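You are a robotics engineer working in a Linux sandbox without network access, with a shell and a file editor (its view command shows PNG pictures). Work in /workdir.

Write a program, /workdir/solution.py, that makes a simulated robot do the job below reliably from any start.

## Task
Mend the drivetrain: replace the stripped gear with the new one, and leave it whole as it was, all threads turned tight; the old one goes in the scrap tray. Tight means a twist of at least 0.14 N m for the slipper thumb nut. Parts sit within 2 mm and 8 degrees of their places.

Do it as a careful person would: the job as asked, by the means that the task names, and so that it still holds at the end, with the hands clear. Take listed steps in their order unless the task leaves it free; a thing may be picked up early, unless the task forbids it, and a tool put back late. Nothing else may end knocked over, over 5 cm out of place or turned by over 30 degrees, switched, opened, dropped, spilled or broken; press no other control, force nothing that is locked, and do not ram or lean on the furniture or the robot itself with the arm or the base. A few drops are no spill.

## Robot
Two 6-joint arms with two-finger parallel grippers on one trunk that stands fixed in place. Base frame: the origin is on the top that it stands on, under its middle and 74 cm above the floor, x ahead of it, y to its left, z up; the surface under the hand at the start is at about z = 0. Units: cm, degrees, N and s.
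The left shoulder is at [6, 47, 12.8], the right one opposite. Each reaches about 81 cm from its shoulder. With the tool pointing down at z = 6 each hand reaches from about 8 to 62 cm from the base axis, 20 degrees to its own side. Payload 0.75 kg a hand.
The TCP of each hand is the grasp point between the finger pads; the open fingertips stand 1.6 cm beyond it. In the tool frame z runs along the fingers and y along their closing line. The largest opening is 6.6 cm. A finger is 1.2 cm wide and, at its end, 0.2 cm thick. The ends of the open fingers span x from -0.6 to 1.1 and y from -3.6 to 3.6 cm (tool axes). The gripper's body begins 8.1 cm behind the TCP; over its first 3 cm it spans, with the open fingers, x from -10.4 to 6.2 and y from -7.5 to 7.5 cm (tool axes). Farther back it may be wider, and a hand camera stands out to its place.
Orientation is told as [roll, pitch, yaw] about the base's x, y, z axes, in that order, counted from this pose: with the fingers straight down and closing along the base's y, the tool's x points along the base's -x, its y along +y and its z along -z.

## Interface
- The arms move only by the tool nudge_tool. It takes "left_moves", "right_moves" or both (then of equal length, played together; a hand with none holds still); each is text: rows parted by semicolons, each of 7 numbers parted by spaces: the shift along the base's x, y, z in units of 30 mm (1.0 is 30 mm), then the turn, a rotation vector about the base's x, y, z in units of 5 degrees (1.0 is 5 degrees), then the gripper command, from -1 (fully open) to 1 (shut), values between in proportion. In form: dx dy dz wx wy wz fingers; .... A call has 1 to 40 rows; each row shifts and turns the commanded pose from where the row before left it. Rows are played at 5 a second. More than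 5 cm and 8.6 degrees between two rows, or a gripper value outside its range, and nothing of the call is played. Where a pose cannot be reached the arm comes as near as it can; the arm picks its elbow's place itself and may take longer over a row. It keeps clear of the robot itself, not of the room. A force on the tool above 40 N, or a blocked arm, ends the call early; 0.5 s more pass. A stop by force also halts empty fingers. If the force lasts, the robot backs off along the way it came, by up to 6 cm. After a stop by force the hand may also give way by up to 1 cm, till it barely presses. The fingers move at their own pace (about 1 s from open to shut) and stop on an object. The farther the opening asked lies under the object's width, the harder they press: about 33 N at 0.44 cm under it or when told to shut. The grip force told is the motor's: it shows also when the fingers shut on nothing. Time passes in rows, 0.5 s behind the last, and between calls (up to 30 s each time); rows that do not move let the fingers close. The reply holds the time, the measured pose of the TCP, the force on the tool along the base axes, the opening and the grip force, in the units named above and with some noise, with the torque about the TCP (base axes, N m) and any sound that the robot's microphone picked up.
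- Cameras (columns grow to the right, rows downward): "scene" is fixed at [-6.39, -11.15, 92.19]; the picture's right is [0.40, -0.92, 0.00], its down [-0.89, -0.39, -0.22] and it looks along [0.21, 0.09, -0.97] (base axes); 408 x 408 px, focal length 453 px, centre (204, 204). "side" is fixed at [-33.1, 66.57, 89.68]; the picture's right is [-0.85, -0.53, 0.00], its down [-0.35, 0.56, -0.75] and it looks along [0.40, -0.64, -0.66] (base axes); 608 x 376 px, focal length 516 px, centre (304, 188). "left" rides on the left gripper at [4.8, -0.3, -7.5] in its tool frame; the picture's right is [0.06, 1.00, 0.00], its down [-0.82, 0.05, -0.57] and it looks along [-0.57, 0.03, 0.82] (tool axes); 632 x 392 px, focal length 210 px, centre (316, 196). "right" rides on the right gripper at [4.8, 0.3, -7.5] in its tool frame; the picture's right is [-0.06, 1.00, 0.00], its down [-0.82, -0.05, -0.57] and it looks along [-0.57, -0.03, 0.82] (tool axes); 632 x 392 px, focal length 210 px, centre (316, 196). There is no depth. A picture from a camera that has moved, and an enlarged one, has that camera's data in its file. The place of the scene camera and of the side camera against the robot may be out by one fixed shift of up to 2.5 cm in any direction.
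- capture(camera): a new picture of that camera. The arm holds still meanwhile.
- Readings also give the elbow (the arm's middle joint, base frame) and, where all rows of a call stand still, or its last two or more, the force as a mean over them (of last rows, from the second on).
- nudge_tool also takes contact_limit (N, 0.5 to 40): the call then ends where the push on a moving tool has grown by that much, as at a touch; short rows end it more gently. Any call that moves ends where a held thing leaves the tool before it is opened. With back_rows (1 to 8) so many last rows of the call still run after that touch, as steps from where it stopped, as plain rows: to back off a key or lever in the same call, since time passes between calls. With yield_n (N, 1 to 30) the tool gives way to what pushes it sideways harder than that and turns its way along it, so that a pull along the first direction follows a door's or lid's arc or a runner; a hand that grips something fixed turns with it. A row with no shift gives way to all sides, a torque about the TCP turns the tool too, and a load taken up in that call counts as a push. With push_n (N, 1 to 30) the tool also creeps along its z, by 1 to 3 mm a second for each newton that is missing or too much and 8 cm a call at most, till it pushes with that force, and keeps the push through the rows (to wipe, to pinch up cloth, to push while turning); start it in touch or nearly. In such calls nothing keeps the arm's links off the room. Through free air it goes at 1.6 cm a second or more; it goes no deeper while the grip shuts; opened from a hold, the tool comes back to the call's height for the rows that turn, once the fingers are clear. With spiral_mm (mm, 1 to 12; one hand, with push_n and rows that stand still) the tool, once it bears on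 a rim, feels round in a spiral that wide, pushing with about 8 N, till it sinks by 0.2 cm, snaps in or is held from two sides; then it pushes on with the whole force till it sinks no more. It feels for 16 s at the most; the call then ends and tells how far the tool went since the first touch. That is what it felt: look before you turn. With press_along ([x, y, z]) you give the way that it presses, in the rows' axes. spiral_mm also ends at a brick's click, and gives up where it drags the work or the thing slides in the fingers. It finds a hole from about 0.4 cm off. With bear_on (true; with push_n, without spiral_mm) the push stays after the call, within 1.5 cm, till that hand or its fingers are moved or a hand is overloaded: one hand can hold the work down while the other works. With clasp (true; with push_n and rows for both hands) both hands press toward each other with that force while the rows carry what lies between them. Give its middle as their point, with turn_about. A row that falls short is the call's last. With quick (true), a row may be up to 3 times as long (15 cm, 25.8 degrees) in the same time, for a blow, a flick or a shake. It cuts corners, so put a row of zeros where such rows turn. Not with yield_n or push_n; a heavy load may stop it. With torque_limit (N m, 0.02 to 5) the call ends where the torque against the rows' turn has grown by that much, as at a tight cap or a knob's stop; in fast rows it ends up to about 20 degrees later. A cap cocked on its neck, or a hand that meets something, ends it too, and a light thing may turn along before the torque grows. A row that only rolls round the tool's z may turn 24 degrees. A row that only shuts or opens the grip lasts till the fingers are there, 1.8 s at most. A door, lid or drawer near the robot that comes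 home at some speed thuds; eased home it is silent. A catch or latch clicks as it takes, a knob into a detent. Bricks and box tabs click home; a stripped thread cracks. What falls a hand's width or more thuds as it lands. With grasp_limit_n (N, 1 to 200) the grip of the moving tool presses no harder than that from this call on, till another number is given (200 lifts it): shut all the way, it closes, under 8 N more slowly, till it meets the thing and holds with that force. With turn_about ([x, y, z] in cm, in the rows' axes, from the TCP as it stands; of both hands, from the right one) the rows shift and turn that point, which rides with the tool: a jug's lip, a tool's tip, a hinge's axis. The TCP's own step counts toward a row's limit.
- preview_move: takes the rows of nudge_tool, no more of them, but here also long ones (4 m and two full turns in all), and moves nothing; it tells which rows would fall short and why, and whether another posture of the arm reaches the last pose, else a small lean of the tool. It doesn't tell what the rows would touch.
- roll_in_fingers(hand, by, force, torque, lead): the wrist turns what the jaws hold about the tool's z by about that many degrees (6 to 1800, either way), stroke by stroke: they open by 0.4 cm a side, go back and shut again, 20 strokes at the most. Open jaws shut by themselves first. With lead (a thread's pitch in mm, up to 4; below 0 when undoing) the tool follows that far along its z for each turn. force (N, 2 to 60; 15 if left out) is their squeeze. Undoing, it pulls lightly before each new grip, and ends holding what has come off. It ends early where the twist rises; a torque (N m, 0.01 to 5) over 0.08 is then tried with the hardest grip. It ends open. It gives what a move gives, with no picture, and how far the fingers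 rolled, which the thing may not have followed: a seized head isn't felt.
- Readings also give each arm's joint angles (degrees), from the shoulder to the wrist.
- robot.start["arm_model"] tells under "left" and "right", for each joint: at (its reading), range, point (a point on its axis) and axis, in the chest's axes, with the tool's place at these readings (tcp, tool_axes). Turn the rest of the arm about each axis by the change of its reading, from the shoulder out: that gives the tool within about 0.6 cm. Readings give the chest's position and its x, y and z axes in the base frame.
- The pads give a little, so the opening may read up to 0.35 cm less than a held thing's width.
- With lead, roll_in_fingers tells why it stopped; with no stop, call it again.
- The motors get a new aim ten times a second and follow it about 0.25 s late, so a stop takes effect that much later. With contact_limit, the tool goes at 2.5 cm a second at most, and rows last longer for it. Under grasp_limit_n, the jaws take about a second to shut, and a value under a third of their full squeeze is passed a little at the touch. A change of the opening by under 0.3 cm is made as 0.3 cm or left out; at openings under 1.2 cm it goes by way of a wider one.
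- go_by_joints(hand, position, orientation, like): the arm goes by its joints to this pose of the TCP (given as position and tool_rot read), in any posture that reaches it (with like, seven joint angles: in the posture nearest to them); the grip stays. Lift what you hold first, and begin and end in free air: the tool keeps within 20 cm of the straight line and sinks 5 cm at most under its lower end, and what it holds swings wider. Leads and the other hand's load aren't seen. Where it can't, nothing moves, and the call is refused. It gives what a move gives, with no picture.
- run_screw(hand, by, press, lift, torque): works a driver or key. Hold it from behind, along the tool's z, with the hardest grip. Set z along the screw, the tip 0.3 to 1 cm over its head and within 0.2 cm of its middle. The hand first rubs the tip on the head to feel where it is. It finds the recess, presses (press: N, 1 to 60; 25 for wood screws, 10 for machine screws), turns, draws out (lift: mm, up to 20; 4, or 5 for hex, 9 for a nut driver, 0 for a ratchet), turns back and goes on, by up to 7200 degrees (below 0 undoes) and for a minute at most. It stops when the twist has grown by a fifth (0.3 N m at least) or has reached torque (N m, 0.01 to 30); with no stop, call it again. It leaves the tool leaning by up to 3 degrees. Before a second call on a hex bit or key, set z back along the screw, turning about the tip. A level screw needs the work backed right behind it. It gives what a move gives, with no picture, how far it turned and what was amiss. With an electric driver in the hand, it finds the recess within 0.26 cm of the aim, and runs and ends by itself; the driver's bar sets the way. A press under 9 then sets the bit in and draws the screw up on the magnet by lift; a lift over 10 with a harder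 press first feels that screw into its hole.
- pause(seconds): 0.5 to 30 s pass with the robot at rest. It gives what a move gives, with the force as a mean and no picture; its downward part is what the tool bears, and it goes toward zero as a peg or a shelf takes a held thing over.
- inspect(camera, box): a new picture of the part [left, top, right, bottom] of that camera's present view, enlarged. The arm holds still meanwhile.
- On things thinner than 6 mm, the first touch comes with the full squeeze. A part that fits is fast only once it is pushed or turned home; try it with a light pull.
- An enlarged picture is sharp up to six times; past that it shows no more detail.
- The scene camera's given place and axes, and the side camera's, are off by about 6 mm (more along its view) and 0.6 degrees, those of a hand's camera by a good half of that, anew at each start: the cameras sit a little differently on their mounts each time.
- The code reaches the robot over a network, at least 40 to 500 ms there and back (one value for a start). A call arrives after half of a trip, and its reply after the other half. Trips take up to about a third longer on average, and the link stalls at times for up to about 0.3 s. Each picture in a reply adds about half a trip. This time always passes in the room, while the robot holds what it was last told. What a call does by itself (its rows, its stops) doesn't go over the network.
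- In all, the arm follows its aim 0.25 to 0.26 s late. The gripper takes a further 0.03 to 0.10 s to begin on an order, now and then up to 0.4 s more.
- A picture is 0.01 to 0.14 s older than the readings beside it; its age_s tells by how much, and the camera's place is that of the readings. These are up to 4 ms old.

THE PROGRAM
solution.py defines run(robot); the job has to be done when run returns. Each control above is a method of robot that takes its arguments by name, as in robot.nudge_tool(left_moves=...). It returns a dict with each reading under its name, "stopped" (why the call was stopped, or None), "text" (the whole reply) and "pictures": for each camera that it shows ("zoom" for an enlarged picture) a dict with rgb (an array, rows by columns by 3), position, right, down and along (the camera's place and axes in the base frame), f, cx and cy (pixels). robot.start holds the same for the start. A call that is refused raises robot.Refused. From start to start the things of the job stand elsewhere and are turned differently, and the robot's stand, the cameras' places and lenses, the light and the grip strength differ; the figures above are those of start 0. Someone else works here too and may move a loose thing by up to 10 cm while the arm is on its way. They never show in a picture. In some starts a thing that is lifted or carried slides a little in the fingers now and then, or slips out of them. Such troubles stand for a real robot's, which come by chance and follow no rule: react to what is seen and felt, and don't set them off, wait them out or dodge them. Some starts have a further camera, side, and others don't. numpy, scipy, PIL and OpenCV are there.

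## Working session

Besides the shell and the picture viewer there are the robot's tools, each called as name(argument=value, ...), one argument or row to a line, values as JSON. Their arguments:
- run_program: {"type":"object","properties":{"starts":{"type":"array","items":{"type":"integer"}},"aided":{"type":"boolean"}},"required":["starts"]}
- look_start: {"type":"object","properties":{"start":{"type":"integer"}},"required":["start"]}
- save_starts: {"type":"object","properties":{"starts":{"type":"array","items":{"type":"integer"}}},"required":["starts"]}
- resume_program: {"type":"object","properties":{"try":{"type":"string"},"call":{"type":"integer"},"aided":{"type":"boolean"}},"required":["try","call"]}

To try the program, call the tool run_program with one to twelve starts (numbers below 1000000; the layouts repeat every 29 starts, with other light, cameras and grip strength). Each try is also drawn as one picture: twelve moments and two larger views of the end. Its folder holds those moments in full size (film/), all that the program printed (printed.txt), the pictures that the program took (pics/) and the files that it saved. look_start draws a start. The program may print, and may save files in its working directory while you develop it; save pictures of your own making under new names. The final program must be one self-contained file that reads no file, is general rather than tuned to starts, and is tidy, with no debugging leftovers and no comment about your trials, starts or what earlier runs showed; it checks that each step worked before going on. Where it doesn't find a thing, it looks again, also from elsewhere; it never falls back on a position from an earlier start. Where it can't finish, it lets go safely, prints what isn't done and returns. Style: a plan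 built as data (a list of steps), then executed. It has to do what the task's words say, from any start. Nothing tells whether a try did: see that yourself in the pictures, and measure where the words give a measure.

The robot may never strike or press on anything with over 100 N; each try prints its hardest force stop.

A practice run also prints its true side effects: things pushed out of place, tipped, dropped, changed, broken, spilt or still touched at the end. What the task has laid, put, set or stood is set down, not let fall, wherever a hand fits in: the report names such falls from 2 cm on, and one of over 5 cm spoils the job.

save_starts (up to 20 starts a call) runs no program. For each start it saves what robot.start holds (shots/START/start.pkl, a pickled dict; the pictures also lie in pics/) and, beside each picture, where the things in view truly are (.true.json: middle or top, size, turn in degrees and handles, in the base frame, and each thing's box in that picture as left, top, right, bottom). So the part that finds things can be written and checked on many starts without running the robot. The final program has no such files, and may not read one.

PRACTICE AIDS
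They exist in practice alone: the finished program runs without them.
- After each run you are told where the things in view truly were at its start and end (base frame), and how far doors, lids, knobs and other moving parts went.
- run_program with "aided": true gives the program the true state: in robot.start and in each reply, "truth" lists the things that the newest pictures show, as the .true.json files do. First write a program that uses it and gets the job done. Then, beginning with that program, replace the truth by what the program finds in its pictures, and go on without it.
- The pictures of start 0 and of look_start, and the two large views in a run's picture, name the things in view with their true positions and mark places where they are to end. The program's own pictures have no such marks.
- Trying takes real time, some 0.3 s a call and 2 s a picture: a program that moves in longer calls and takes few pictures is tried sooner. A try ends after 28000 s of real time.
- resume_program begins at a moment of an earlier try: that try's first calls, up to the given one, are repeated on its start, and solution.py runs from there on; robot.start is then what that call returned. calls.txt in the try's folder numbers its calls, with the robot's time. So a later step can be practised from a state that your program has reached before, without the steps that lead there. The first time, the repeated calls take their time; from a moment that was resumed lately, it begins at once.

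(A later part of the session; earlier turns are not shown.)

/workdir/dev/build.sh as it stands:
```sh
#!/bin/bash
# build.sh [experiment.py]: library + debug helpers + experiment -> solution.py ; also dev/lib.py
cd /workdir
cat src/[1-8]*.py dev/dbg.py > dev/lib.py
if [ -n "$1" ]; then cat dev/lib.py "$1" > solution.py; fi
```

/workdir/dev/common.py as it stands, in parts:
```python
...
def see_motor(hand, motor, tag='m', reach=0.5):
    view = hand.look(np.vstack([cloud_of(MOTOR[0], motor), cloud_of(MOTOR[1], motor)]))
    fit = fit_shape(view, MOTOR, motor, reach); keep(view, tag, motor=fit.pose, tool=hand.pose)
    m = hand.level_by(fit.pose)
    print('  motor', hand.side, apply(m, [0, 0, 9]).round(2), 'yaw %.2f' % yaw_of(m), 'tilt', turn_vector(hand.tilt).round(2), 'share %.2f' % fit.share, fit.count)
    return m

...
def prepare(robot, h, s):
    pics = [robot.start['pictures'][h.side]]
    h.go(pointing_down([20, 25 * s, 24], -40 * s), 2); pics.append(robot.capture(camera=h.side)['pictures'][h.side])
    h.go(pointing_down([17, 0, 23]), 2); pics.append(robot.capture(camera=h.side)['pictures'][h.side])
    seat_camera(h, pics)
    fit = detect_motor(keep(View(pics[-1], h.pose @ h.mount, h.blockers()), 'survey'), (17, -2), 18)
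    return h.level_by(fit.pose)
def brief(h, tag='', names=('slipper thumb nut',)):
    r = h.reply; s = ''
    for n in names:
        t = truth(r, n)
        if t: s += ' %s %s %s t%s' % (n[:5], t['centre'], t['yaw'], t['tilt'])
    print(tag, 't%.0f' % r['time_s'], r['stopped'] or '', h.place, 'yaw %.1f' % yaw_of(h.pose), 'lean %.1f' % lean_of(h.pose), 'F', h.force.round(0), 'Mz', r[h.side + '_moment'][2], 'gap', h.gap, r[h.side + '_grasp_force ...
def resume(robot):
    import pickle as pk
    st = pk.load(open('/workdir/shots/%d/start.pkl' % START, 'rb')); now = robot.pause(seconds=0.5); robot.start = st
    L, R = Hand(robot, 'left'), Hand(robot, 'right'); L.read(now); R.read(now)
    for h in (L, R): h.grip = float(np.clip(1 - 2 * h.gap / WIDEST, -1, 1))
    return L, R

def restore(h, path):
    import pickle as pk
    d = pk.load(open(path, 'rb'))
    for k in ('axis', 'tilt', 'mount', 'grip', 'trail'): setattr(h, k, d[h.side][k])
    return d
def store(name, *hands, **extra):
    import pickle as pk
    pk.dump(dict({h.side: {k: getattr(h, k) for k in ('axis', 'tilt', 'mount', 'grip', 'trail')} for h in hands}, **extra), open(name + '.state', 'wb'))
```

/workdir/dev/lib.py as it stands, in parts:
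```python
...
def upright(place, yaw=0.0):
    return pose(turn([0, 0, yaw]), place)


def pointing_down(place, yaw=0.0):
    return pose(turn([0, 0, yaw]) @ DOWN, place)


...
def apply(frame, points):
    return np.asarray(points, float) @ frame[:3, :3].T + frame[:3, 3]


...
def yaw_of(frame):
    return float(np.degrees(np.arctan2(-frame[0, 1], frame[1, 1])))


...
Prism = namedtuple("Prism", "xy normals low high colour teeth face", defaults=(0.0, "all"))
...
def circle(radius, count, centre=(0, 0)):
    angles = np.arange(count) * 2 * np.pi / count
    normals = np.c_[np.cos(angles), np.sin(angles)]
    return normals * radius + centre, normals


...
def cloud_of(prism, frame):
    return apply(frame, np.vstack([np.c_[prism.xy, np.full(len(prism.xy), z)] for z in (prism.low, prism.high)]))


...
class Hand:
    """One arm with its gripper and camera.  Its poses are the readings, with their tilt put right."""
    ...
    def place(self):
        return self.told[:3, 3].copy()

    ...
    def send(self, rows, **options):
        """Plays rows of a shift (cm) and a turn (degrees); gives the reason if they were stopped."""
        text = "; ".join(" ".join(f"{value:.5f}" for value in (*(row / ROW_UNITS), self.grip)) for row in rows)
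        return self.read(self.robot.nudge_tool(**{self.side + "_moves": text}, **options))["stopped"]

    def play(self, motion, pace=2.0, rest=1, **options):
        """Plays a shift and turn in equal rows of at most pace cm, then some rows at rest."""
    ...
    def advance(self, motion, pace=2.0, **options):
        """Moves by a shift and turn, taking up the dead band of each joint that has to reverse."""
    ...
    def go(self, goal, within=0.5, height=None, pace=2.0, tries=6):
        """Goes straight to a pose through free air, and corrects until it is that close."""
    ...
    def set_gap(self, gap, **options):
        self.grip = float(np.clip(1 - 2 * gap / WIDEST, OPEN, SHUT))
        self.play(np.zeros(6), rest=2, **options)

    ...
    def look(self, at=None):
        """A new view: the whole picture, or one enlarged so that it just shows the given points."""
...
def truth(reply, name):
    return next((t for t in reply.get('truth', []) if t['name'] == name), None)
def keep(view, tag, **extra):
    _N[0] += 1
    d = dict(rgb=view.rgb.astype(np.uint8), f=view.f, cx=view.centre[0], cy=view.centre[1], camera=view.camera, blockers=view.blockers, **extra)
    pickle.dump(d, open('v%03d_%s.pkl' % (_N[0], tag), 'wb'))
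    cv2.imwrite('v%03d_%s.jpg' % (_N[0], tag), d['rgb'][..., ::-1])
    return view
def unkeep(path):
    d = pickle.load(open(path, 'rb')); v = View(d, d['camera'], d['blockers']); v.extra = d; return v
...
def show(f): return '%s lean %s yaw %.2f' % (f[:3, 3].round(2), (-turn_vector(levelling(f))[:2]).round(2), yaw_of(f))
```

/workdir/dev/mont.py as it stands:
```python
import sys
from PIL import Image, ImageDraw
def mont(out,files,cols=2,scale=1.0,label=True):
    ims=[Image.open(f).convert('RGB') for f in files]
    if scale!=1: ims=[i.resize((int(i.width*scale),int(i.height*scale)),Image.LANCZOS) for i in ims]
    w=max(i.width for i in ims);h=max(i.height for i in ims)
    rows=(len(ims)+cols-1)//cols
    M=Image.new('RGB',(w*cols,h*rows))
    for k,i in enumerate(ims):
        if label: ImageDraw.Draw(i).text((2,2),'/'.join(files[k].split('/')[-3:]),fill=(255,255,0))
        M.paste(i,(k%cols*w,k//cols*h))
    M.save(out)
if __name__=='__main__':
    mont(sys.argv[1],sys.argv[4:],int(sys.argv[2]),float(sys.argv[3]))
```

View /workdir/dev/m.png

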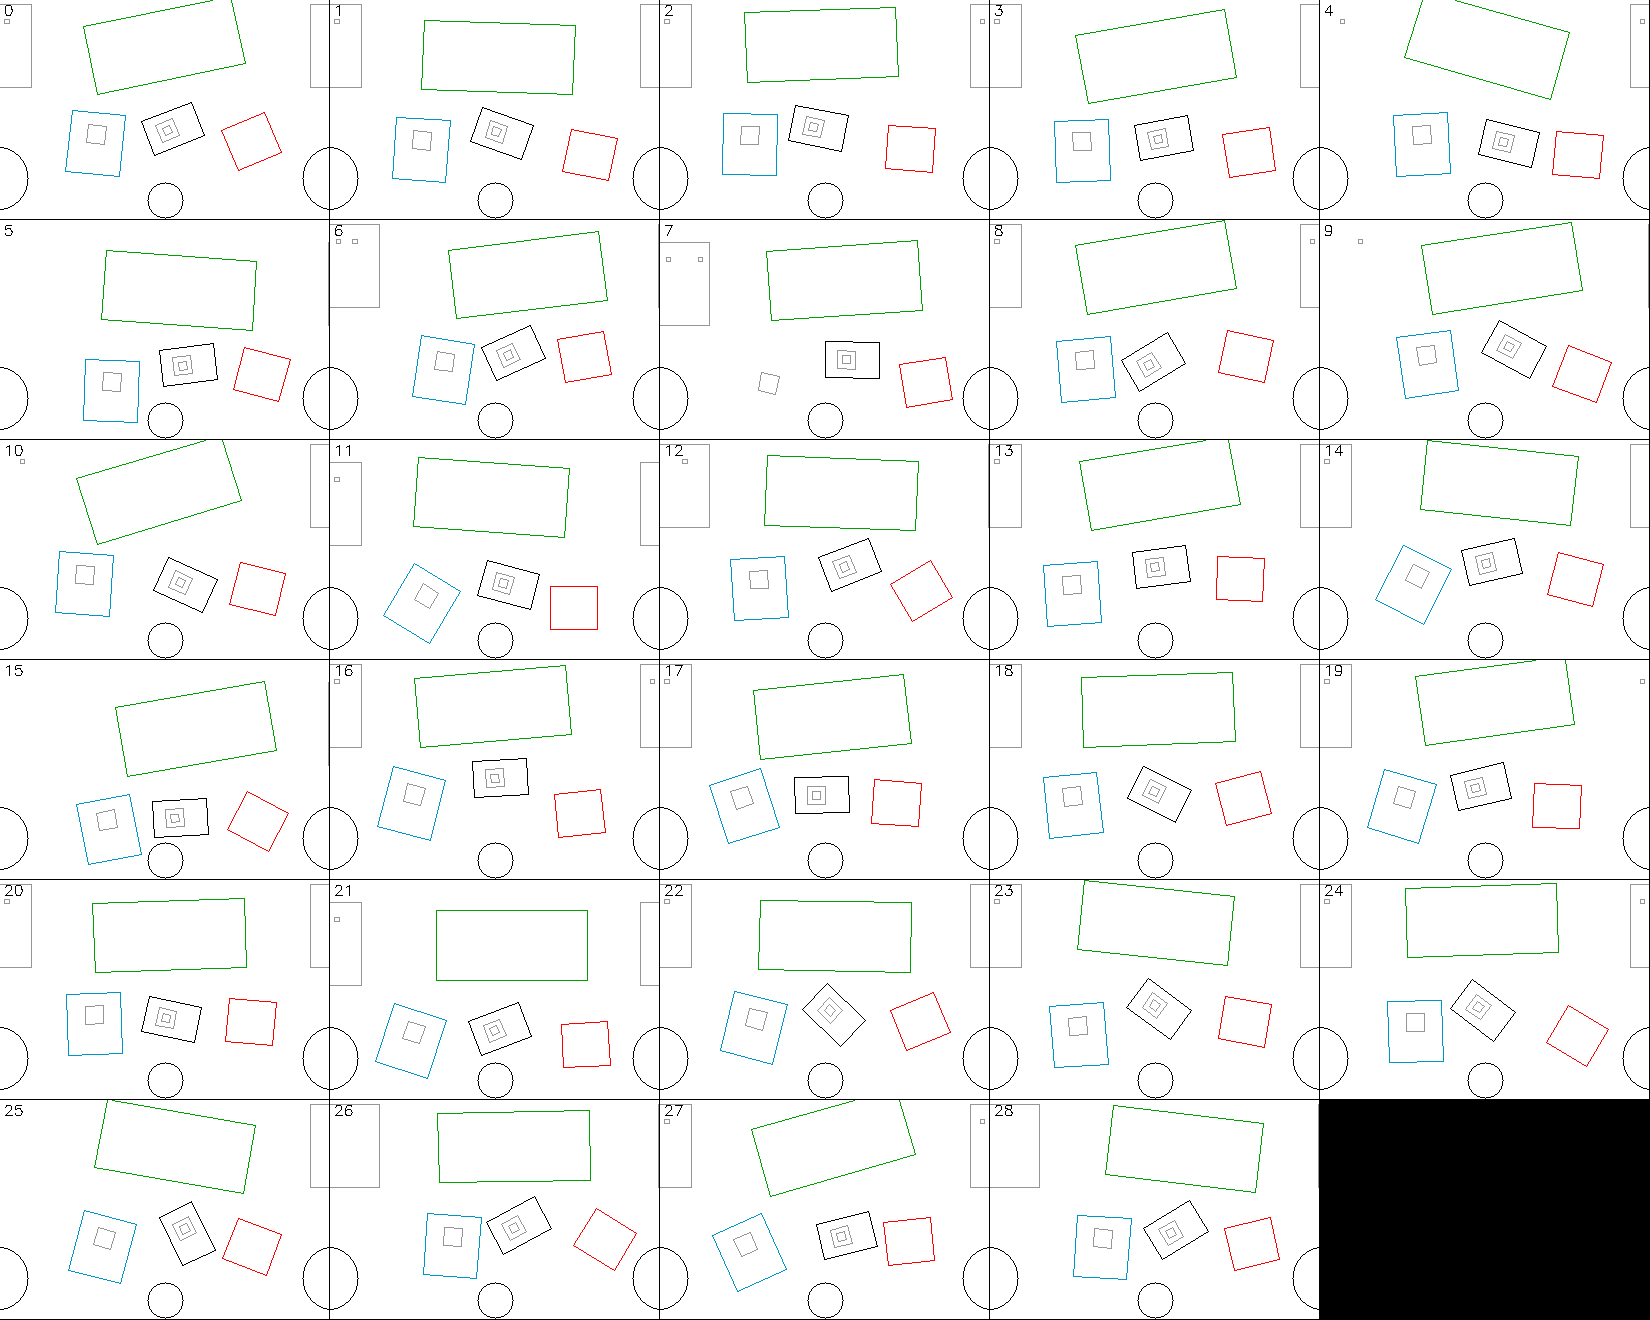

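```bash
cd /workdir; cat dev/common.py - > dev/e.py <<'E'
START = 0
ALL = ('slipper thumb nut', 'stripped gear', 'motor unit')
def ring(place, r, z0, z1): return cloud_of(Prism(*circle(r, 12), z0, z1, None), upright([place[0], place[1], 0]))
def run(robot):
    L, h = resume(robot)
    motor = restore(h, '/workdir/runs/013_start0/end.state')['motor']
    h.go(pointing_down(h.place + [0, 0, 4], 90), 1)
    motor = see_motor(h, motor, 'm', 0.8)
    keep(h.look(ring(motor[:3, 3], 2.6, 7.5, 9)), 'boss', motor=motor, tool=h.pose)
    h.go(pointing_down([27, -30, 14], 0), 1)
    keep(h.look(apply(h.pose, ring([0, 0], 1.4, -0.5, 2.2))), 'nuthand', tool=h.pose, gap=h.gap)
    h.go(pointing_down([27, -30, 3.6], 0), 0.5); brief(h, 'low')
    keep(h.look(), 'low', tool=h.pose, gap=h.gap)
    h.play(np.array([0, 0, -3., 0, 0, 0]), 0.15, contact_limit=4); brief(h, 'touch')
    h.set_gap(4); brief(h, 'open')
    keep(h.look(), 'down', tool=h.pose, gap=h.gap)
    spot = h.place
    for z in (5, 8):
        h.go(pointing_down([*spot[:2], z], 0), 0.5)
        keep(h.look(ring(spot, 2, 0, 1.4)), 'nut', tool=h.pose, gap=h.gap); brief(h, 'up')
    h.set_gap(6.6)
    h.go(pointing_down([*spot[:2], 16], 0), 1)
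    keep(h.look(), 'nutfar', tool=h.pose, gap=h.gap)
    yaw = yaw_of(motor) + 180
    h.go(pointing_down(apply(motor, [0, 0, 15]), yaw), 1)
    motor = see_motor(h, motor, 'm', 0.8)
    h.go(pointing_down(apply(motor, [0, 0, 11]), yaw), 0.15)
    motor = see_motor(h, motor, 'm', 0.8)
    keep(h.look(ring(motor[:3, 3], 2.6, 7.5, 9)), 'old', motor=motor, tool=h.pose)
    h.go(pointing_down(apply(motor, [0, 0, 9.1]), yaw), 0.12)
    motor = see_motor(h, motor, 'm', 0.8)
    h.set_gap(0, grasp_limit_n=20); brief(h, 'shut', ALL)
    keep(h.look(), 'oldheld', motor=motor, tool=h.pose)
    for i in range(4):
        h.advance(np.array([0, 0, 0.6, 0, 0, 0]), 0.2); brief(h, 'lift', ALL)
    h.go(pointing_down(h.place + [0, 0, 4], yaw), 1)
    keep(h.look(), 'oldheld', motor=motor, tool=h.pose)
    h.go(pointing_down([15.8, -23.7, 14], 20), 1)
    keep(h.look(), 'tray', tool=h.pose)
    h.go(pointing_down([15.8, -23.7, 4], 20), 0.5); brief(h, 'low', ALL)
    keep(h.look(), 'tray', tool=h.pose)
    h.play(np.array([0, 0, -3., 0, 0, 0]), 0.15, contact_limit=4); brief(h, 'touch', ALL)
    h.set_gap(6.2); brief(h, 'open', ALL)
    h.go(pointing_down(h.place * [1, 1, 0] + [0, 0, 14], 20), 1)
    keep(h.look(), 'tray', tool=h.pose)
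    for yaw, z in ((0, 14), (60, 11), (120, 11), (-60, 11)):
        h.go(pointing_down(apply(motor, [0, 0, z]), yaw), 0.5)
        motor = see_motor(h, motor, 'm', 0.8)
        keep(h.look(ring(motor[:3, 3], 2.0, 7.0, 9)), 'hub', motor=motor, tool=h.pose)
    h.go(pointing_down(apply(motor, [0, 0, 17]), 0), 1)
    h.go(pointing_down([27, -30, 18], 0), 1)
    motorL = prepare(robot, L, 1)
    g = np.array(truth(L.reply, 'new gear')['centre'] if truth(L.reply, 'new gear') else [18.2, 19, 1.9])
    for yaw, z in ((0, 14), (-40, 9), (-70, 6)):
        L.go(pointing_down([*g[:2], z], yaw), 0.5)
        keep(L.look(), 'newwide', tool=L.pose)
        keep(L.look(ring(g, 3.2, 1.4, 2.4)), 'new', tool=L.pose)
    store('end', h, L, motor=motor, motorL=motorL, spot=spot)
E
dev/build.sh dev/e.py
```

```text
(no output)
```

resume_program(
  try="013_start0",
  call=73,
  aided=true,
)

```text
start 0: the program ran to its end; ended at 240 s after 96 calls; force stops 0; side effects: none; picture: runs/014_start0/film.png
truly, at the start (base frame, cm): motor unit middle [19.8, -2.2, 4.5], turned -69.0 degrees; new gear middle [18.2, 19.0, 1.9], turned -96.0 degrees; slipper thumb nut middle [19.3, -0.7, 9.2], turned -69.0 degrees; stripped gear middle [19.3, -0.7, 8.0], turned -69.0 degrees; scrap top [16.3, -24.1, 0.4], turned -67.0 degrees; leaflet middle [43.0, 0.1, 13.3], turned -78.0 degrees; spares board middle [15.7, 19.2, 1.0], turned -96.0 degrees; scrap tray middle [16.3, -24.1, 1.4], turned -67.0 degrees; orange phase lead middle [40.4, -45.9, 1.0]; orange bullet plug middle [49.6, -43.7, 1.3], turned -90.0 degrees; second lead board middle [42.8, -45.9, 0.4], turned -90.0 degrees; orange bullet plug middle [49.6, -48.1, 1.3], turned -90.0 degrees; blue phase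 lead middle [40.4, 41.7, 1.0]; blue bullet plug middle [49.5, 39.5, 1.3], turned -90.0 degrees; blue bullet plug middle [49.5, 43.9, 1.3], turned -90.0 degrees; first lead board middle [42.8, 46.2, 0.4], turned -90.0 degrees
truly, at the end (base frame, cm): motor unit middle [19.6, -2.4, 4.5], turned -67.0 degrees; new gear middle [18.2, 19.0, 1.9], turned -96.0 degrees; slipper thumb nut middle [27.3, -30.4, 0.7], turned 23.0 degrees; stripped gear middle [16.3, -24.5, 0.9], turned -167.0 degrees; scrap top [16.4, -24.1, 0.4], turned -67.0 degrees; spares board middle [15.7, 19.2, 1.0], turned -96.0 degrees; leaflet middle [43.0, 0.1, 13.3], turned -78.0 degrees; scrap tray middle [16.4, -24.1, 1.4], turned -67.0 degrees; blue phase lead middle [40.4, 41.7, 1.0]; first lead board middle [42.8, 46.2, 0.4], turned -90.0 degrees; blue bullet plug middle [49.5, 39.5, 1.3], turned -90.0 degrees; yellow phase lead middle [40.3, 50.7, 1.0]; blue bullet plug middle [49.5, 43.9, 1.3], turned -90.0 degrees
Mz -0.05 gap 3.96 0.1  slipp [27.3, -30.4, 0.7] 23.0 t0 
up t150  [ 26.97 -30.63   7.88] yaw -0.3 lean 0.3 F [-2.  1. -7.] Mz -0.04 gap 3.96 0.1  slipp [27.3, -30.4, 0.7] 23.0 t0 
  motor right [18.26 -0.58  9.11] yaw -67.17 tilt [-2.49 -2.01  0.01] share 1.00 200
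  motor right [18.28 -0.54  9.13] yaw -67.41 tilt [-2.37 -2.01  0.01] share 1.00 186
  motor right [18.31 -0.51  9.13] yaw -67.56 tilt [-2.29 -1.99  0.01] share 1.00 169
shut t168  [18.33 -0.61  9.06] yaw 113.1 lean 0.0 F [0. 3. 5.] Mz 0.01 gap 4.88 17.4  slipp [27.3, -30.4, 0.7] 23.0 t0 strip [19.0, -1.0, 8.0] -74.0 t0 motor [19.6, -2.4, 4.5] -67.0 t0 
lift t171  [18.36 -0.61  9.7 ] yaw 112.8 lean 0.3 F [-1. -2. -5.] Mz -0.03 gap 4.88 17.6  slipp [27.3, -30.4, 0.7] 23.0 t0 strip [19.1, -1.0, 8.6] -75.0 t0 motor [19.6, -2.4, 4.5] -67.0 t0 
lift t172  [18.39 -0.6  10.02] yaw 112.9 lean 0.4 F [-1. -1. -7.] Mz -0.02 gap 4.88 17.2  slipp [27.3, -30.4, 0.7] 23.0 t0 strip [19.1, -0.9, 8.9] -75.0 t1 motor [19.6, -2.4, 4.5] -67.0 t0 
lift t174  [18.41 -0.56 10.53] yaw 113.0 lean 0.6 F [-1. -1. -6.] Mz -0.05 gap 4.88 17.2  slipp [27.3, -30.4, 0.7] 23.0 t0 strip [19.1, -0.9, 9.5] -75.0 t1 motor [19.6, -2.4, 4.5] -67.0 t0 
lift t175  [18.39 -0.54 11.07] yaw 113.0 lean 0.6 F [-0.  1. -7.] Mz -0.01 gap 4.88 18.0  slipp [27.3, -30.4, 0.7] 23.0 t0 strip [19.1, -0.9, 10.0] -75.0 t1 motor [19.6, -2.4, 4.5] -67.0 t0 
low t184  [ 15.76 -23.68   3.99] yaw 20.0 lean 0.4 F [-1.  2.  5.] Mz 0.08 gap 4.88 18.2  slipp [27.3, -30.4, 0.7] 23.0 t0 strip [16.4, -24.3, 2.6] -167.0 t3 motor [19.6, -2.4, 4.5] -67.0 t0 
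touch t187 stopped in row 14 (right hand): the force on the tool changed by as much as was asked; the commanded pose now lies on the row's line, as far along as the tool got [ 15.72 -23.86   2.3 ] yaw 20.0 lean 0.5 F [-1. -1. -3.] Mz 0.01 gap 4.88 17.7  slipp [27.3, -30.4, 0.7] 23.0 t0 strip [16.3, -24.5, 0.9] -167.0 t1 motor [19.6, -2.4, 4.5] -67.0 t0 
open t189  [ 15.71 -23.89   2.3 ] yaw 20.0 lean 0.6 F [ 1.  2. -3.] Mz -0.05 gap 6.17 0.1  slipp [27.3, -30.4, 0.7] 23.0 t0 strip [16.3, -24.5, 0.9] -167.0 t0 motor [19.6, -2.4, 4.5] -67.0 t0 
  motor right [18.31 -0.57  9.14] yaw -67.15 tilt [-2.28 -2.35  0.  ] share 1.00 182
  motor right [18.31 -0.52  9.15] yaw -67.48 tilt [-2.45 -2.19  0.01] share 0.99 172
  motor right [18.27 -0.51  9.14] yaw -67.43 tilt [-2.4  -2.    0.01] share 1.00 180
  motor right [18.27 -0.55  9.11] yaw -67.36 tilt [-2.54 -2.16  0.01] share 1.00 166
left fingers [ 0.04  0.09 -0.28] 1.0
```

```bash
cd /workdir; head -12 runs/014_start0/printed.txt | cut -c1-330; cd runs/014_start0; ls v*.jpg; python3 ../../dev/mont.py ../../dev/m.png 3 0.9 v*_boss.jpg v*_hub.jpg v*_new.jpg v*_old.jpg
```

```text
  motor right [18.27 -0.58  9.14] yaw -67.07 tilt [-2.35 -2.11  0.01] share 0.88 166
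low t140  [ 26.91 -29.92   3.71] yaw -0.1 lean 0.3 F [2. 1. 6.] Mz 0.05 gap 1.95 18.8  slipp [27.3, -30.4, 2.7] 23.0 t1 
touch t144 stopped in row 15 (right hand): the force on the tool changed by as much as was asked; the commanded pose now lies on the row's line, as far along as the tool got [ 26.92 -29.9    1.7 ] yaw 0.1 lean 0.2 F [-0.  0. -0.] Mz -0.05 gap 1.95 19.2  slipp [27.3, -30.4, 0.7] 23.0 t1 
open t146  [ 26.93 -30.58   1.7 ] yaw -0.5 lean 1.0 F [ 2. -4.  5.] Mz 0.04 gap 3.86 0.0  slipp [27.3, -30.4, 0.7] 23.0 t0 
up t149  [ 26.95 -30.44   5.1 ] yaw 0.5 lean 0.4 F [ 2.  1. -5.] Mz -0.05 gap 3.96 0.1  slipp [27.3, -30.4, 0.7] 23.0 t0 
up t150  [ 26.97 -30.63   7.88] yaw -0.3 lean 0.3 F [-2.  1. -7.] Mz -0.04 gap 3.96 0.1  slipp [27.3, -30.4, 0.7] 23.0 t0 
  motor right [18.26 -0.58  9.11] yaw -67.17 tilt [-2.49 -2.01  0.01] share 1.00 200
  motor right [18.28 -0.54  9.13] yaw -67.41 tilt [-2.37 -2.01  0.01] share 1.00 186
  motor right [18.31 -0.51  9.13] yaw -67.56 tilt [-2.29 -1.99  0.01] share 1.00 169
shut t168  [18.33 -0.61  9.06] yaw 113.1 lean 0.0 F [0. 3. 5.] Mz 0.01 gap 4.88 17.4  slipp [27.3, -30.4, 0.7] 23.0 t0 strip [19.0, -1.0, 8.0] -74.0 t0 motor [19.6, -2.4, 4.5] -67.0 t0 
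lift t171  [18.36 -0.61  9.7 ] yaw 112.8 lean 0.3 F [-1. -2. -5.] Mz -0.03 gap 4.88 17.6  slipp [27.3, -30.4, 0.7] 23.0 t0 strip [19.1, -1.0, 8.6] -75.0 t0 motor [19.6, -2.4, 4.5] -67.0 t0 
lift t172  [18.39 -0.6  10.02] yaw 112.9 lean 0.4 F [-1. -1. -7.] Mz -0.02 gap 4.88 17.2  slipp [27.3, -30.4, 0.7] 23.0 t0 strip [19.1, -0.9, 8.9] -75.0 t1 motor [19.6, -2.4, 4.5] -67.0 t0 
v001_m.jpg
v002_boss.jpg
v003_nuthand.jpg
v004_low.jpg
v005_down.jpg
v006_nut.jpg
v007_nut.jpg
v008_nutfar.jpg
v009_m.jpg
v010_m.jpg
v011_old.jpg
v012_m.jpg
v013_oldheld.jpg
v014_oldheld.jpg
v015_tray.jpg
v016_tray.jpg
v017_tray.jpg
v018_m.jpg
v019_hub.jpg
v020_m.jpg
v021_hub.jpg
v022_m.jpg
v023_hub.jpg
v024_m.jpg
v025_hub.jpg
v026_survey.jpg
v027_newwide.jpg
v028_new.jpg
v029_newwide.jpg
v030_new.jpg
v031_newwide.jpg
v032_new.jpg
```

View /workdir/dev/m.png

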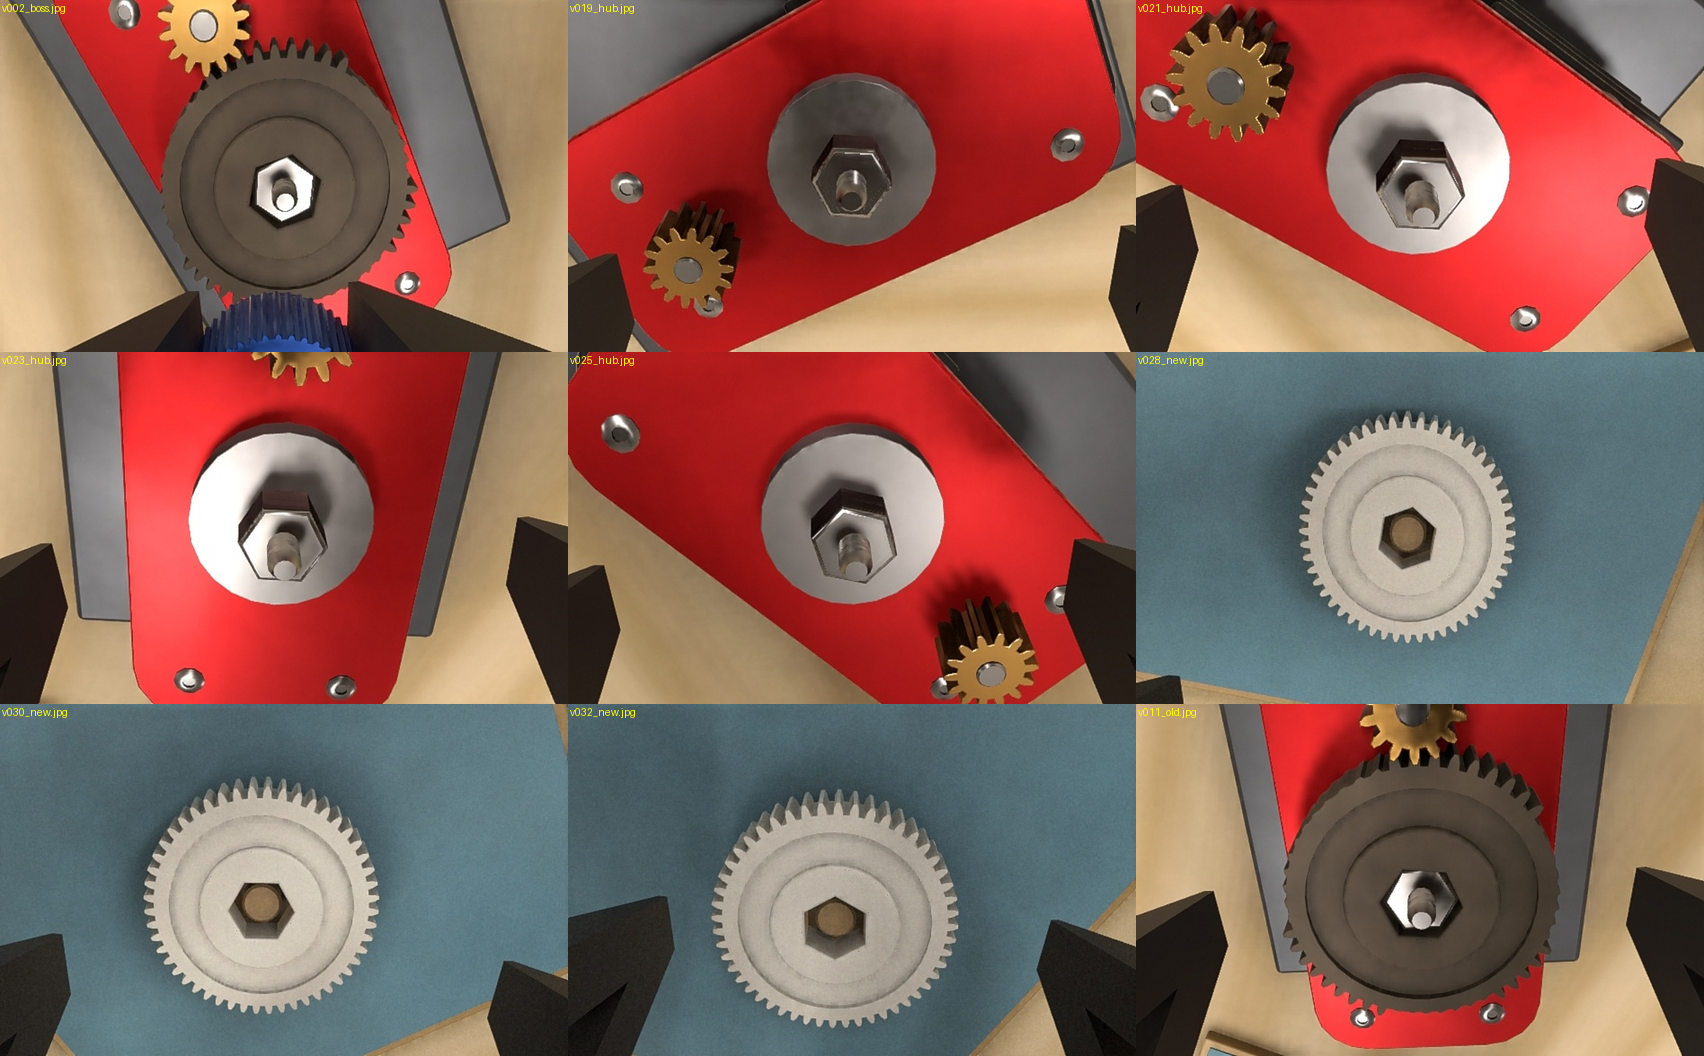

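```bash
cd /workdir/runs/014_start0; python3 ../../dev/mont.py ../../dev/m.png 3 0.9 v003*.jpg v004*.jpg v005*.jpg v006*.jpg v008*.jpg v013*.jpg v014*.jpg v015*.jpg v016*.jpg v017*.jpg v026*.jpg v027*.jpg
```

```text
(no output)
```

View /workdir/dev/m.png

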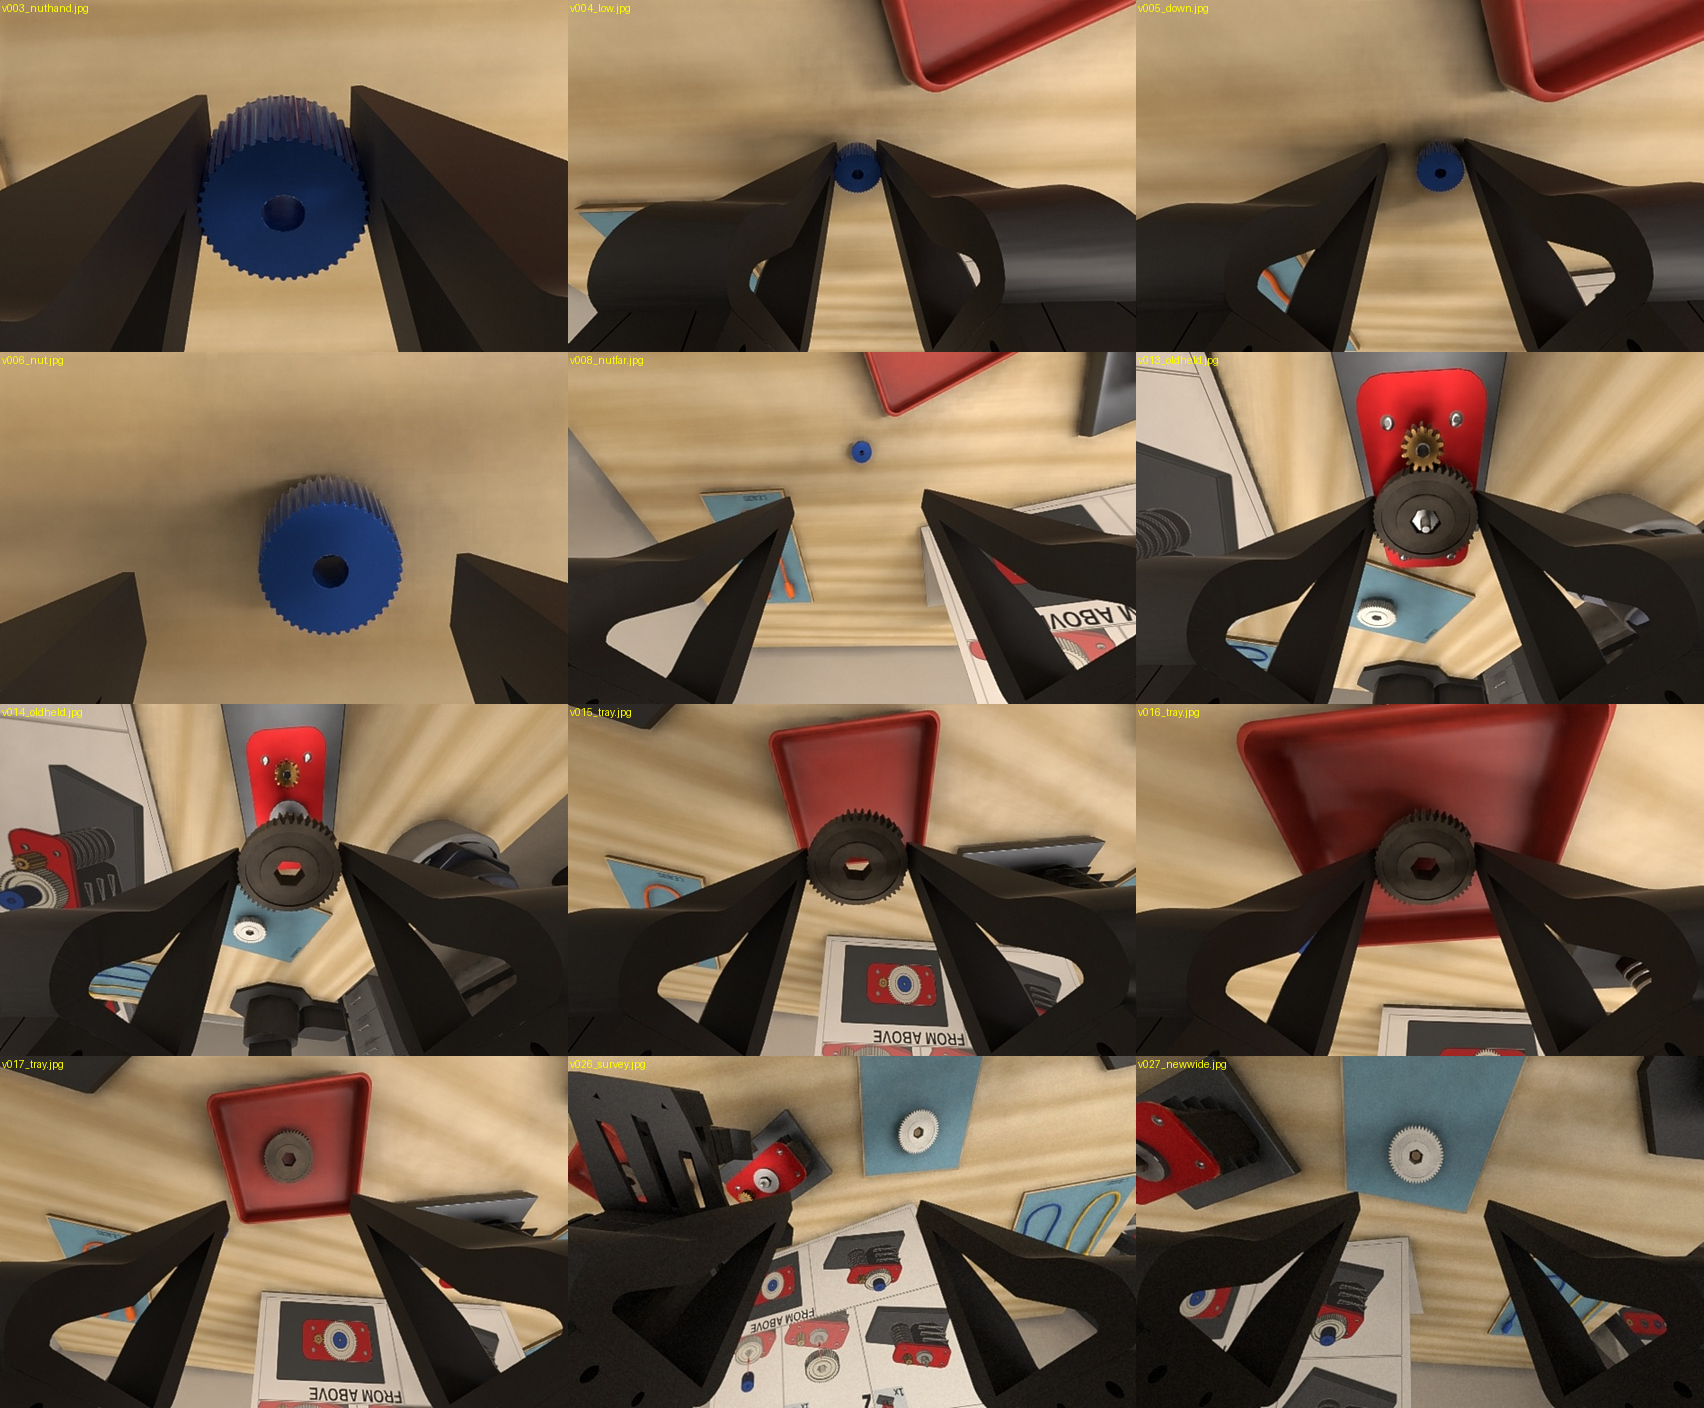

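View /workdir/runs/014_start0/film.png

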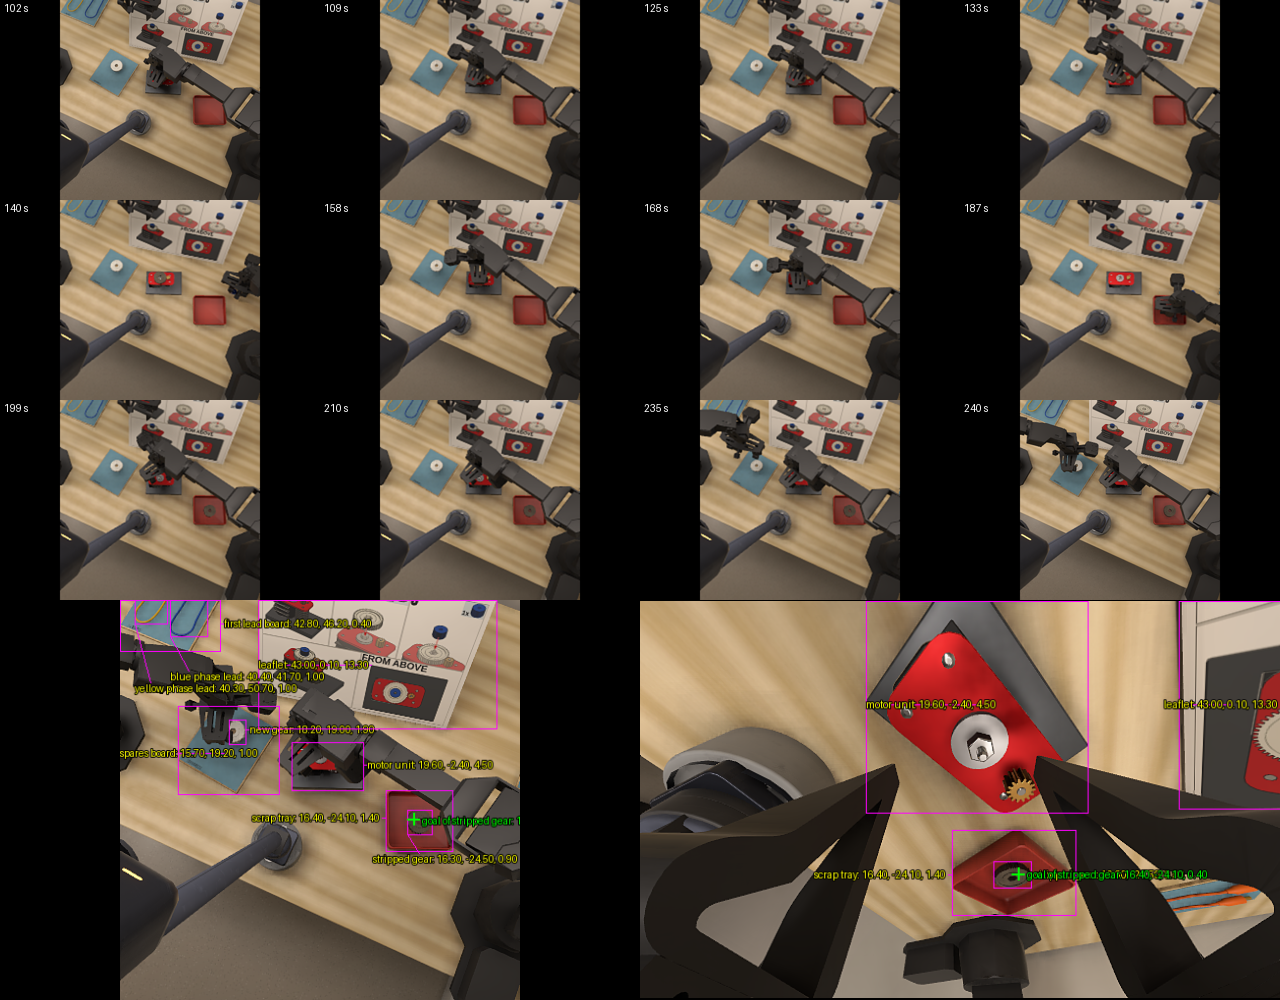

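```bash
cd /workdir/runs/014_start0; tail -32 calls.txt | tr '\n' ';'; python3 - <<'E'
import sys; sys.path.insert(0,'/workdir/dev')
from lib import *
import glob
for f in sorted(glob.glob('v02[4-9]*.pkl')):
    v=unkeep(f); print(f, show(v.camera), v.extra.get('tool',np.eye(4))[:3,3])
E
```

```text
138 211.4 s inspect;139 211.7 s inspect;140 212.6 s nudge_tool;141 213.5 s nudge_tool;142 214.3 s nudge_tool;143 215.2 s nudge_tool;144 216.0 s nudge_tool;145 216.9 s nudge_tool;146 217.7 s nudge_tool;147 218.6 s nudge_tool;148 219.4 s nudge_tool;149 220.3 s nudge_tool;150 221.1 s nudge_tool;151 222.0 s nudge_tool;152 224.6 s nudge_tool;153 224.8 s capture;154 227.3 s nudge_tool;155 228.2 s nudge_tool;156 229.0 s nudge_tool;157 229.8 s nudge_tool;158 230.7 s nudge_tool;159 231.6 s nudge_tool;160 231.7 s capture;161 235.0 s nudge_tool;162 235.2 s capture;163 235.5 s inspect;164 237.6 s nudge_tool;165 237.8 s capture;166 238.0 s inspect;167 239.9 s nudge_tool;168 240.1 s capture;169 240.3 s inspect;v024_m.pkl [19.9   4.2  18.35] lean [129.01 -60.07] yaw 155.47 [18.   -0.48 11.63]
v025_hub.pkl [19.89  4.22 18.35] lean [129.23 -59.47] yaw 155.32 [18.   -0.48 11.63]
v026_survey.pkl [13.18 10.25 30.35] lean [ 28.38 141.9 ] yaw -102.44 [0. 0. 0.]
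v027_newwide.pkl [13.36 18.89 21.27] lean [ -7.54 144.17] yaw -85.94 [18.24 19.29 14.06]
v028_new.pkl [13.36 18.89 21.27] lean [ -7.54 144.17] yaw -85.94 [18.24 19.29 14.06]
v029_newwide.pkl [14.15 21.8  16.25] lean [ 87.76 116.31] yaw -126.49 [18.01 19.07  8.93]
```

```bash
cd /workdir; cat dev/common.py - > dev/e.py <<'E'
START = 0
def run(robot):
    L, h = resume(robot)
    motor = restore(h, '/workdir/runs/014_start0/end.state')['motor']
    global DEBUG
    DEBUG = True
    print(h.reply['text'])
    h.go(pointing_down(apply(motor, [0, 0, 17]), 0), 1, tries=2)
    print(h.reply['text'])
    print(robot.preview_move(right_moves='0 0 1 0 0 0 -1')['text'])
    print(robot.preview_move(right_moves='0 0 0 0 0 3 -1')['text'])
E
dev/build.sh dev/e.py
```

```text
(no output)
```

resume_program(
  try="014_start0",
  call=139,
  aided=true,
)

```text
start 0: the program ran to its end; ended at 214 s after 5 calls; force stops 0; side effects: none; picture: runs/015_start0/film.png
truly, at the start (base frame, cm): motor unit middle [19.8, -2.2, 4.5], turned -69.0 degrees; new gear middle [18.2, 19.0, 1.9], turned -96.0 degrees; slipper thumb nut middle [19.3, -0.7, 9.2], turned -69.0 degrees; stripped gear middle [19.3, -0.7, 8.0], turned -69.0 degrees; scrap top [16.3, -24.1, 0.4], turned -67.0 degrees; leaflet middle [43.0, 0.1, 13.3], turned -78.0 degrees; spares board middle [15.7, 19.2, 1.0], turned -96.0 degrees; scrap tray middle [16.3, -24.1, 1.4], turned -67.0 degrees; orange phase lead middle [40.4, -45.9, 1.0]; orange bullet plug middle [49.6, -43.7, 1.3], turned -90.0 degrees; second lead board middle [42.8, -45.9, 0.4], turned -90.0 degrees; orange bullet plug middle [49.6, -48.1, 1.3], turned -90.0 degrees; blue phase lead middle [40.4, 41.7, 1.0];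 blue bullet plug middle [49.5, 39.5, 1.3], turned -90.0 degrees; blue bullet plug middle [49.5, 43.9, 1.3], turned -90.0 degrees; first lead board middle [42.8, 46.2, 0.4], turned -90.0 degrees
truly, at the end (base frame, cm): motor unit middle [19.6, -2.4, 4.5], turned -67.0 degrees; new gear middle [18.2, 19.0, 1.9], turned -96.0 degrees; slipper thumb nut middle [27.3, -30.4, 0.7], turned 23.0 degrees; stripped gear middle [16.4, -24.3, 0.9], turned -167.0 degrees; scrap top [16.3, -24.1, 0.4], turned -67.0 degrees; leaflet middle [43.0, 0.1, 13.3], turned -78.0 degrees; spares board middle [15.7, 19.2, 1.0], turned -96.0 degrees; scrap tray middle [16.3, -24.1, 1.4], turned -67.0 degrees; blue phase lead middle [40.4, 41.7, 1.0]; blue bullet plug middle [49.5, 39.5, 1.3], turned -90.0 degrees; blue bullet plug middle [49.5, 43.9, 1.3], turned -90.0 degrees; first lead board middle [42.8, 46.2, 0.4], turned -90.0 degrees; yellow phase lead middle [40.3, 50.7, 1.0]
time_s: 212.4
left_position: [32.74, 12.94, 23.15]
left_tool_rot: [0.8, 0.4, -0.3]
left_ft_force: [-1.0, -0.7, -0.4]
left_mean force: [0.14, -0.17, 0.1]
left_moment: [-0.01, 0.01, 0.0]
left_finger_gap: 6.6
left_grasp_force: 0.1
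left_joint angles: [52.0, 15.6, 0.0, 68.6, -0.2, 96.7, 51.6]
left_elbow: [14.49, 36.12, 40.11]
right_position: [18.06, -0.49, 12.01]
right_tool_rot: [-3.5, -1.3, -111.4]
right_ft_force: [-0.6, -2.7, 0.7]
right_mean force: [-1.13, -5.95, -0.21]
right_moment: [-0.22, 0.16, -0.02]
right_finger_gap: 6.17
right_grasp_force: 0.0
right_joint angles: [73.9, 26.7, 0.0, 72.8, 3.7, 81.4, -175.3]
right_elbow: [11.2, -28.9, 36.9]
chest position: [-0.0, 0.0, 12.81]
chest axes: [[1.0, 0.0, 0.0], [0.0, 1.0, 0.0], [0.0, 0.0, 1.0]]
   go right 0 [  0.21  -0.06   5.1    7.36  -3.58 111.24] [-1. -1.  1.  1.  1. -1.] [-1. -6. -0.]
   go right 1 [  0.26  -0.09   5.08   7.16  -3.26 110.95] [-1. -1. -1.  1.  1. -1.] [-1. -4. -0.]
   go right 2 [  0.38  -0.13   5.1    7.03  -3.05 110.76] [-1. -1. -1.  1.  1. -1.] [ -4. -14.  -3.]
time_s: 214.1
left_position: [32.74, 12.94, 23.15]
left_tool_rot: [0.8, 0.4, -0.3]
left_ft_force: [-0.3, 0.4, 0.4]
left_moment: [-0.03, 0.02, -0.02]
left_finger_gap: 6.6
left_grasp_force: 0.1
left_joint angles: [52.0, 15.6, 0.0, 68.6, -0.2, 96.7, 51.6]
left_elbow: [14.49, 36.12, 40.11]
right_position: [17.89, -0.42, 12.01]
right_tool_rot: [-3.0, -1.3, -110.9]
right_ft_force: [-3.8, -13.6, -2.7]
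right_moment: [0.22, 0.03, -0.06]
right_finger_gap: 6.17
right_grasp_force: 0.1
right_joint angles: [74.4, 26.7, 0.0, 72.8, 3.1, 81.5, -175.3]
right_elbow: [11.09, -28.9, 36.89]
right hand out of reach, approached as far as the arm can: row 1 (row 1: joint 6 at its end (1 is at the shoulder); short by 0.3 cm and 7.0 degrees)
right joints allow a turn about the tool's z of: [350.0, 0.0]
chest position: [-0.0, 0.0, 12.81]
chest axes: [[1.0, 0.0, 0.0], [0.0, 1.0, 0.0], [0.0, 0.0, 1.0]]
every row is in reach
right hand would fall short: row 1 (row 1: joint 6 at its end (1 is at the shoulder); short by 0.1 cm and 15.0 degrees; another posture of the arm reaches the last pose)
```

```bash
cd /workdir; cat dev/common.py - > dev/e.py <<'E'
def run(robot):
    h = Hand(robot, 'right')
    Z = np.zeros(6)
    def p(tag, j0, p0): print(tag, 't%.1f' % h.reply['time_s'], h.reply['stopped'] or '', 'dp', (h.place - p0).round(2), 'dj', (h.joints - j0).round(1), h.force.round(0))
    h.go(pointing_down([19, -3, 24], 0), 1)
    for size, n in ((0.005, 20), (0.01, 10), (0.02, 5), (0.05, 2), (0.1, 1), (0.02, 10), (0.05, 4), (0.2, 1), (0.1, 4)):
        h.send([np.array([0, 0, 1.0, 0, 0, 0])] * 3); h.send([np.array([0, 0, -0.25, 0, 0, 0])] * 7 + [Z])
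        print('size', size, n, h.place)
        for i in range(6):
            j0, p0 = h.joints, h.place
            h.send([np.array([0, 0, -size, 0, 0, 0])] * n); p(' ', j0, p0)
        h.go(pointing_down([19, -3, 24], 0), 1, tries=1)
E
dev/build.sh dev/e.py
```

```text
(no output)
```

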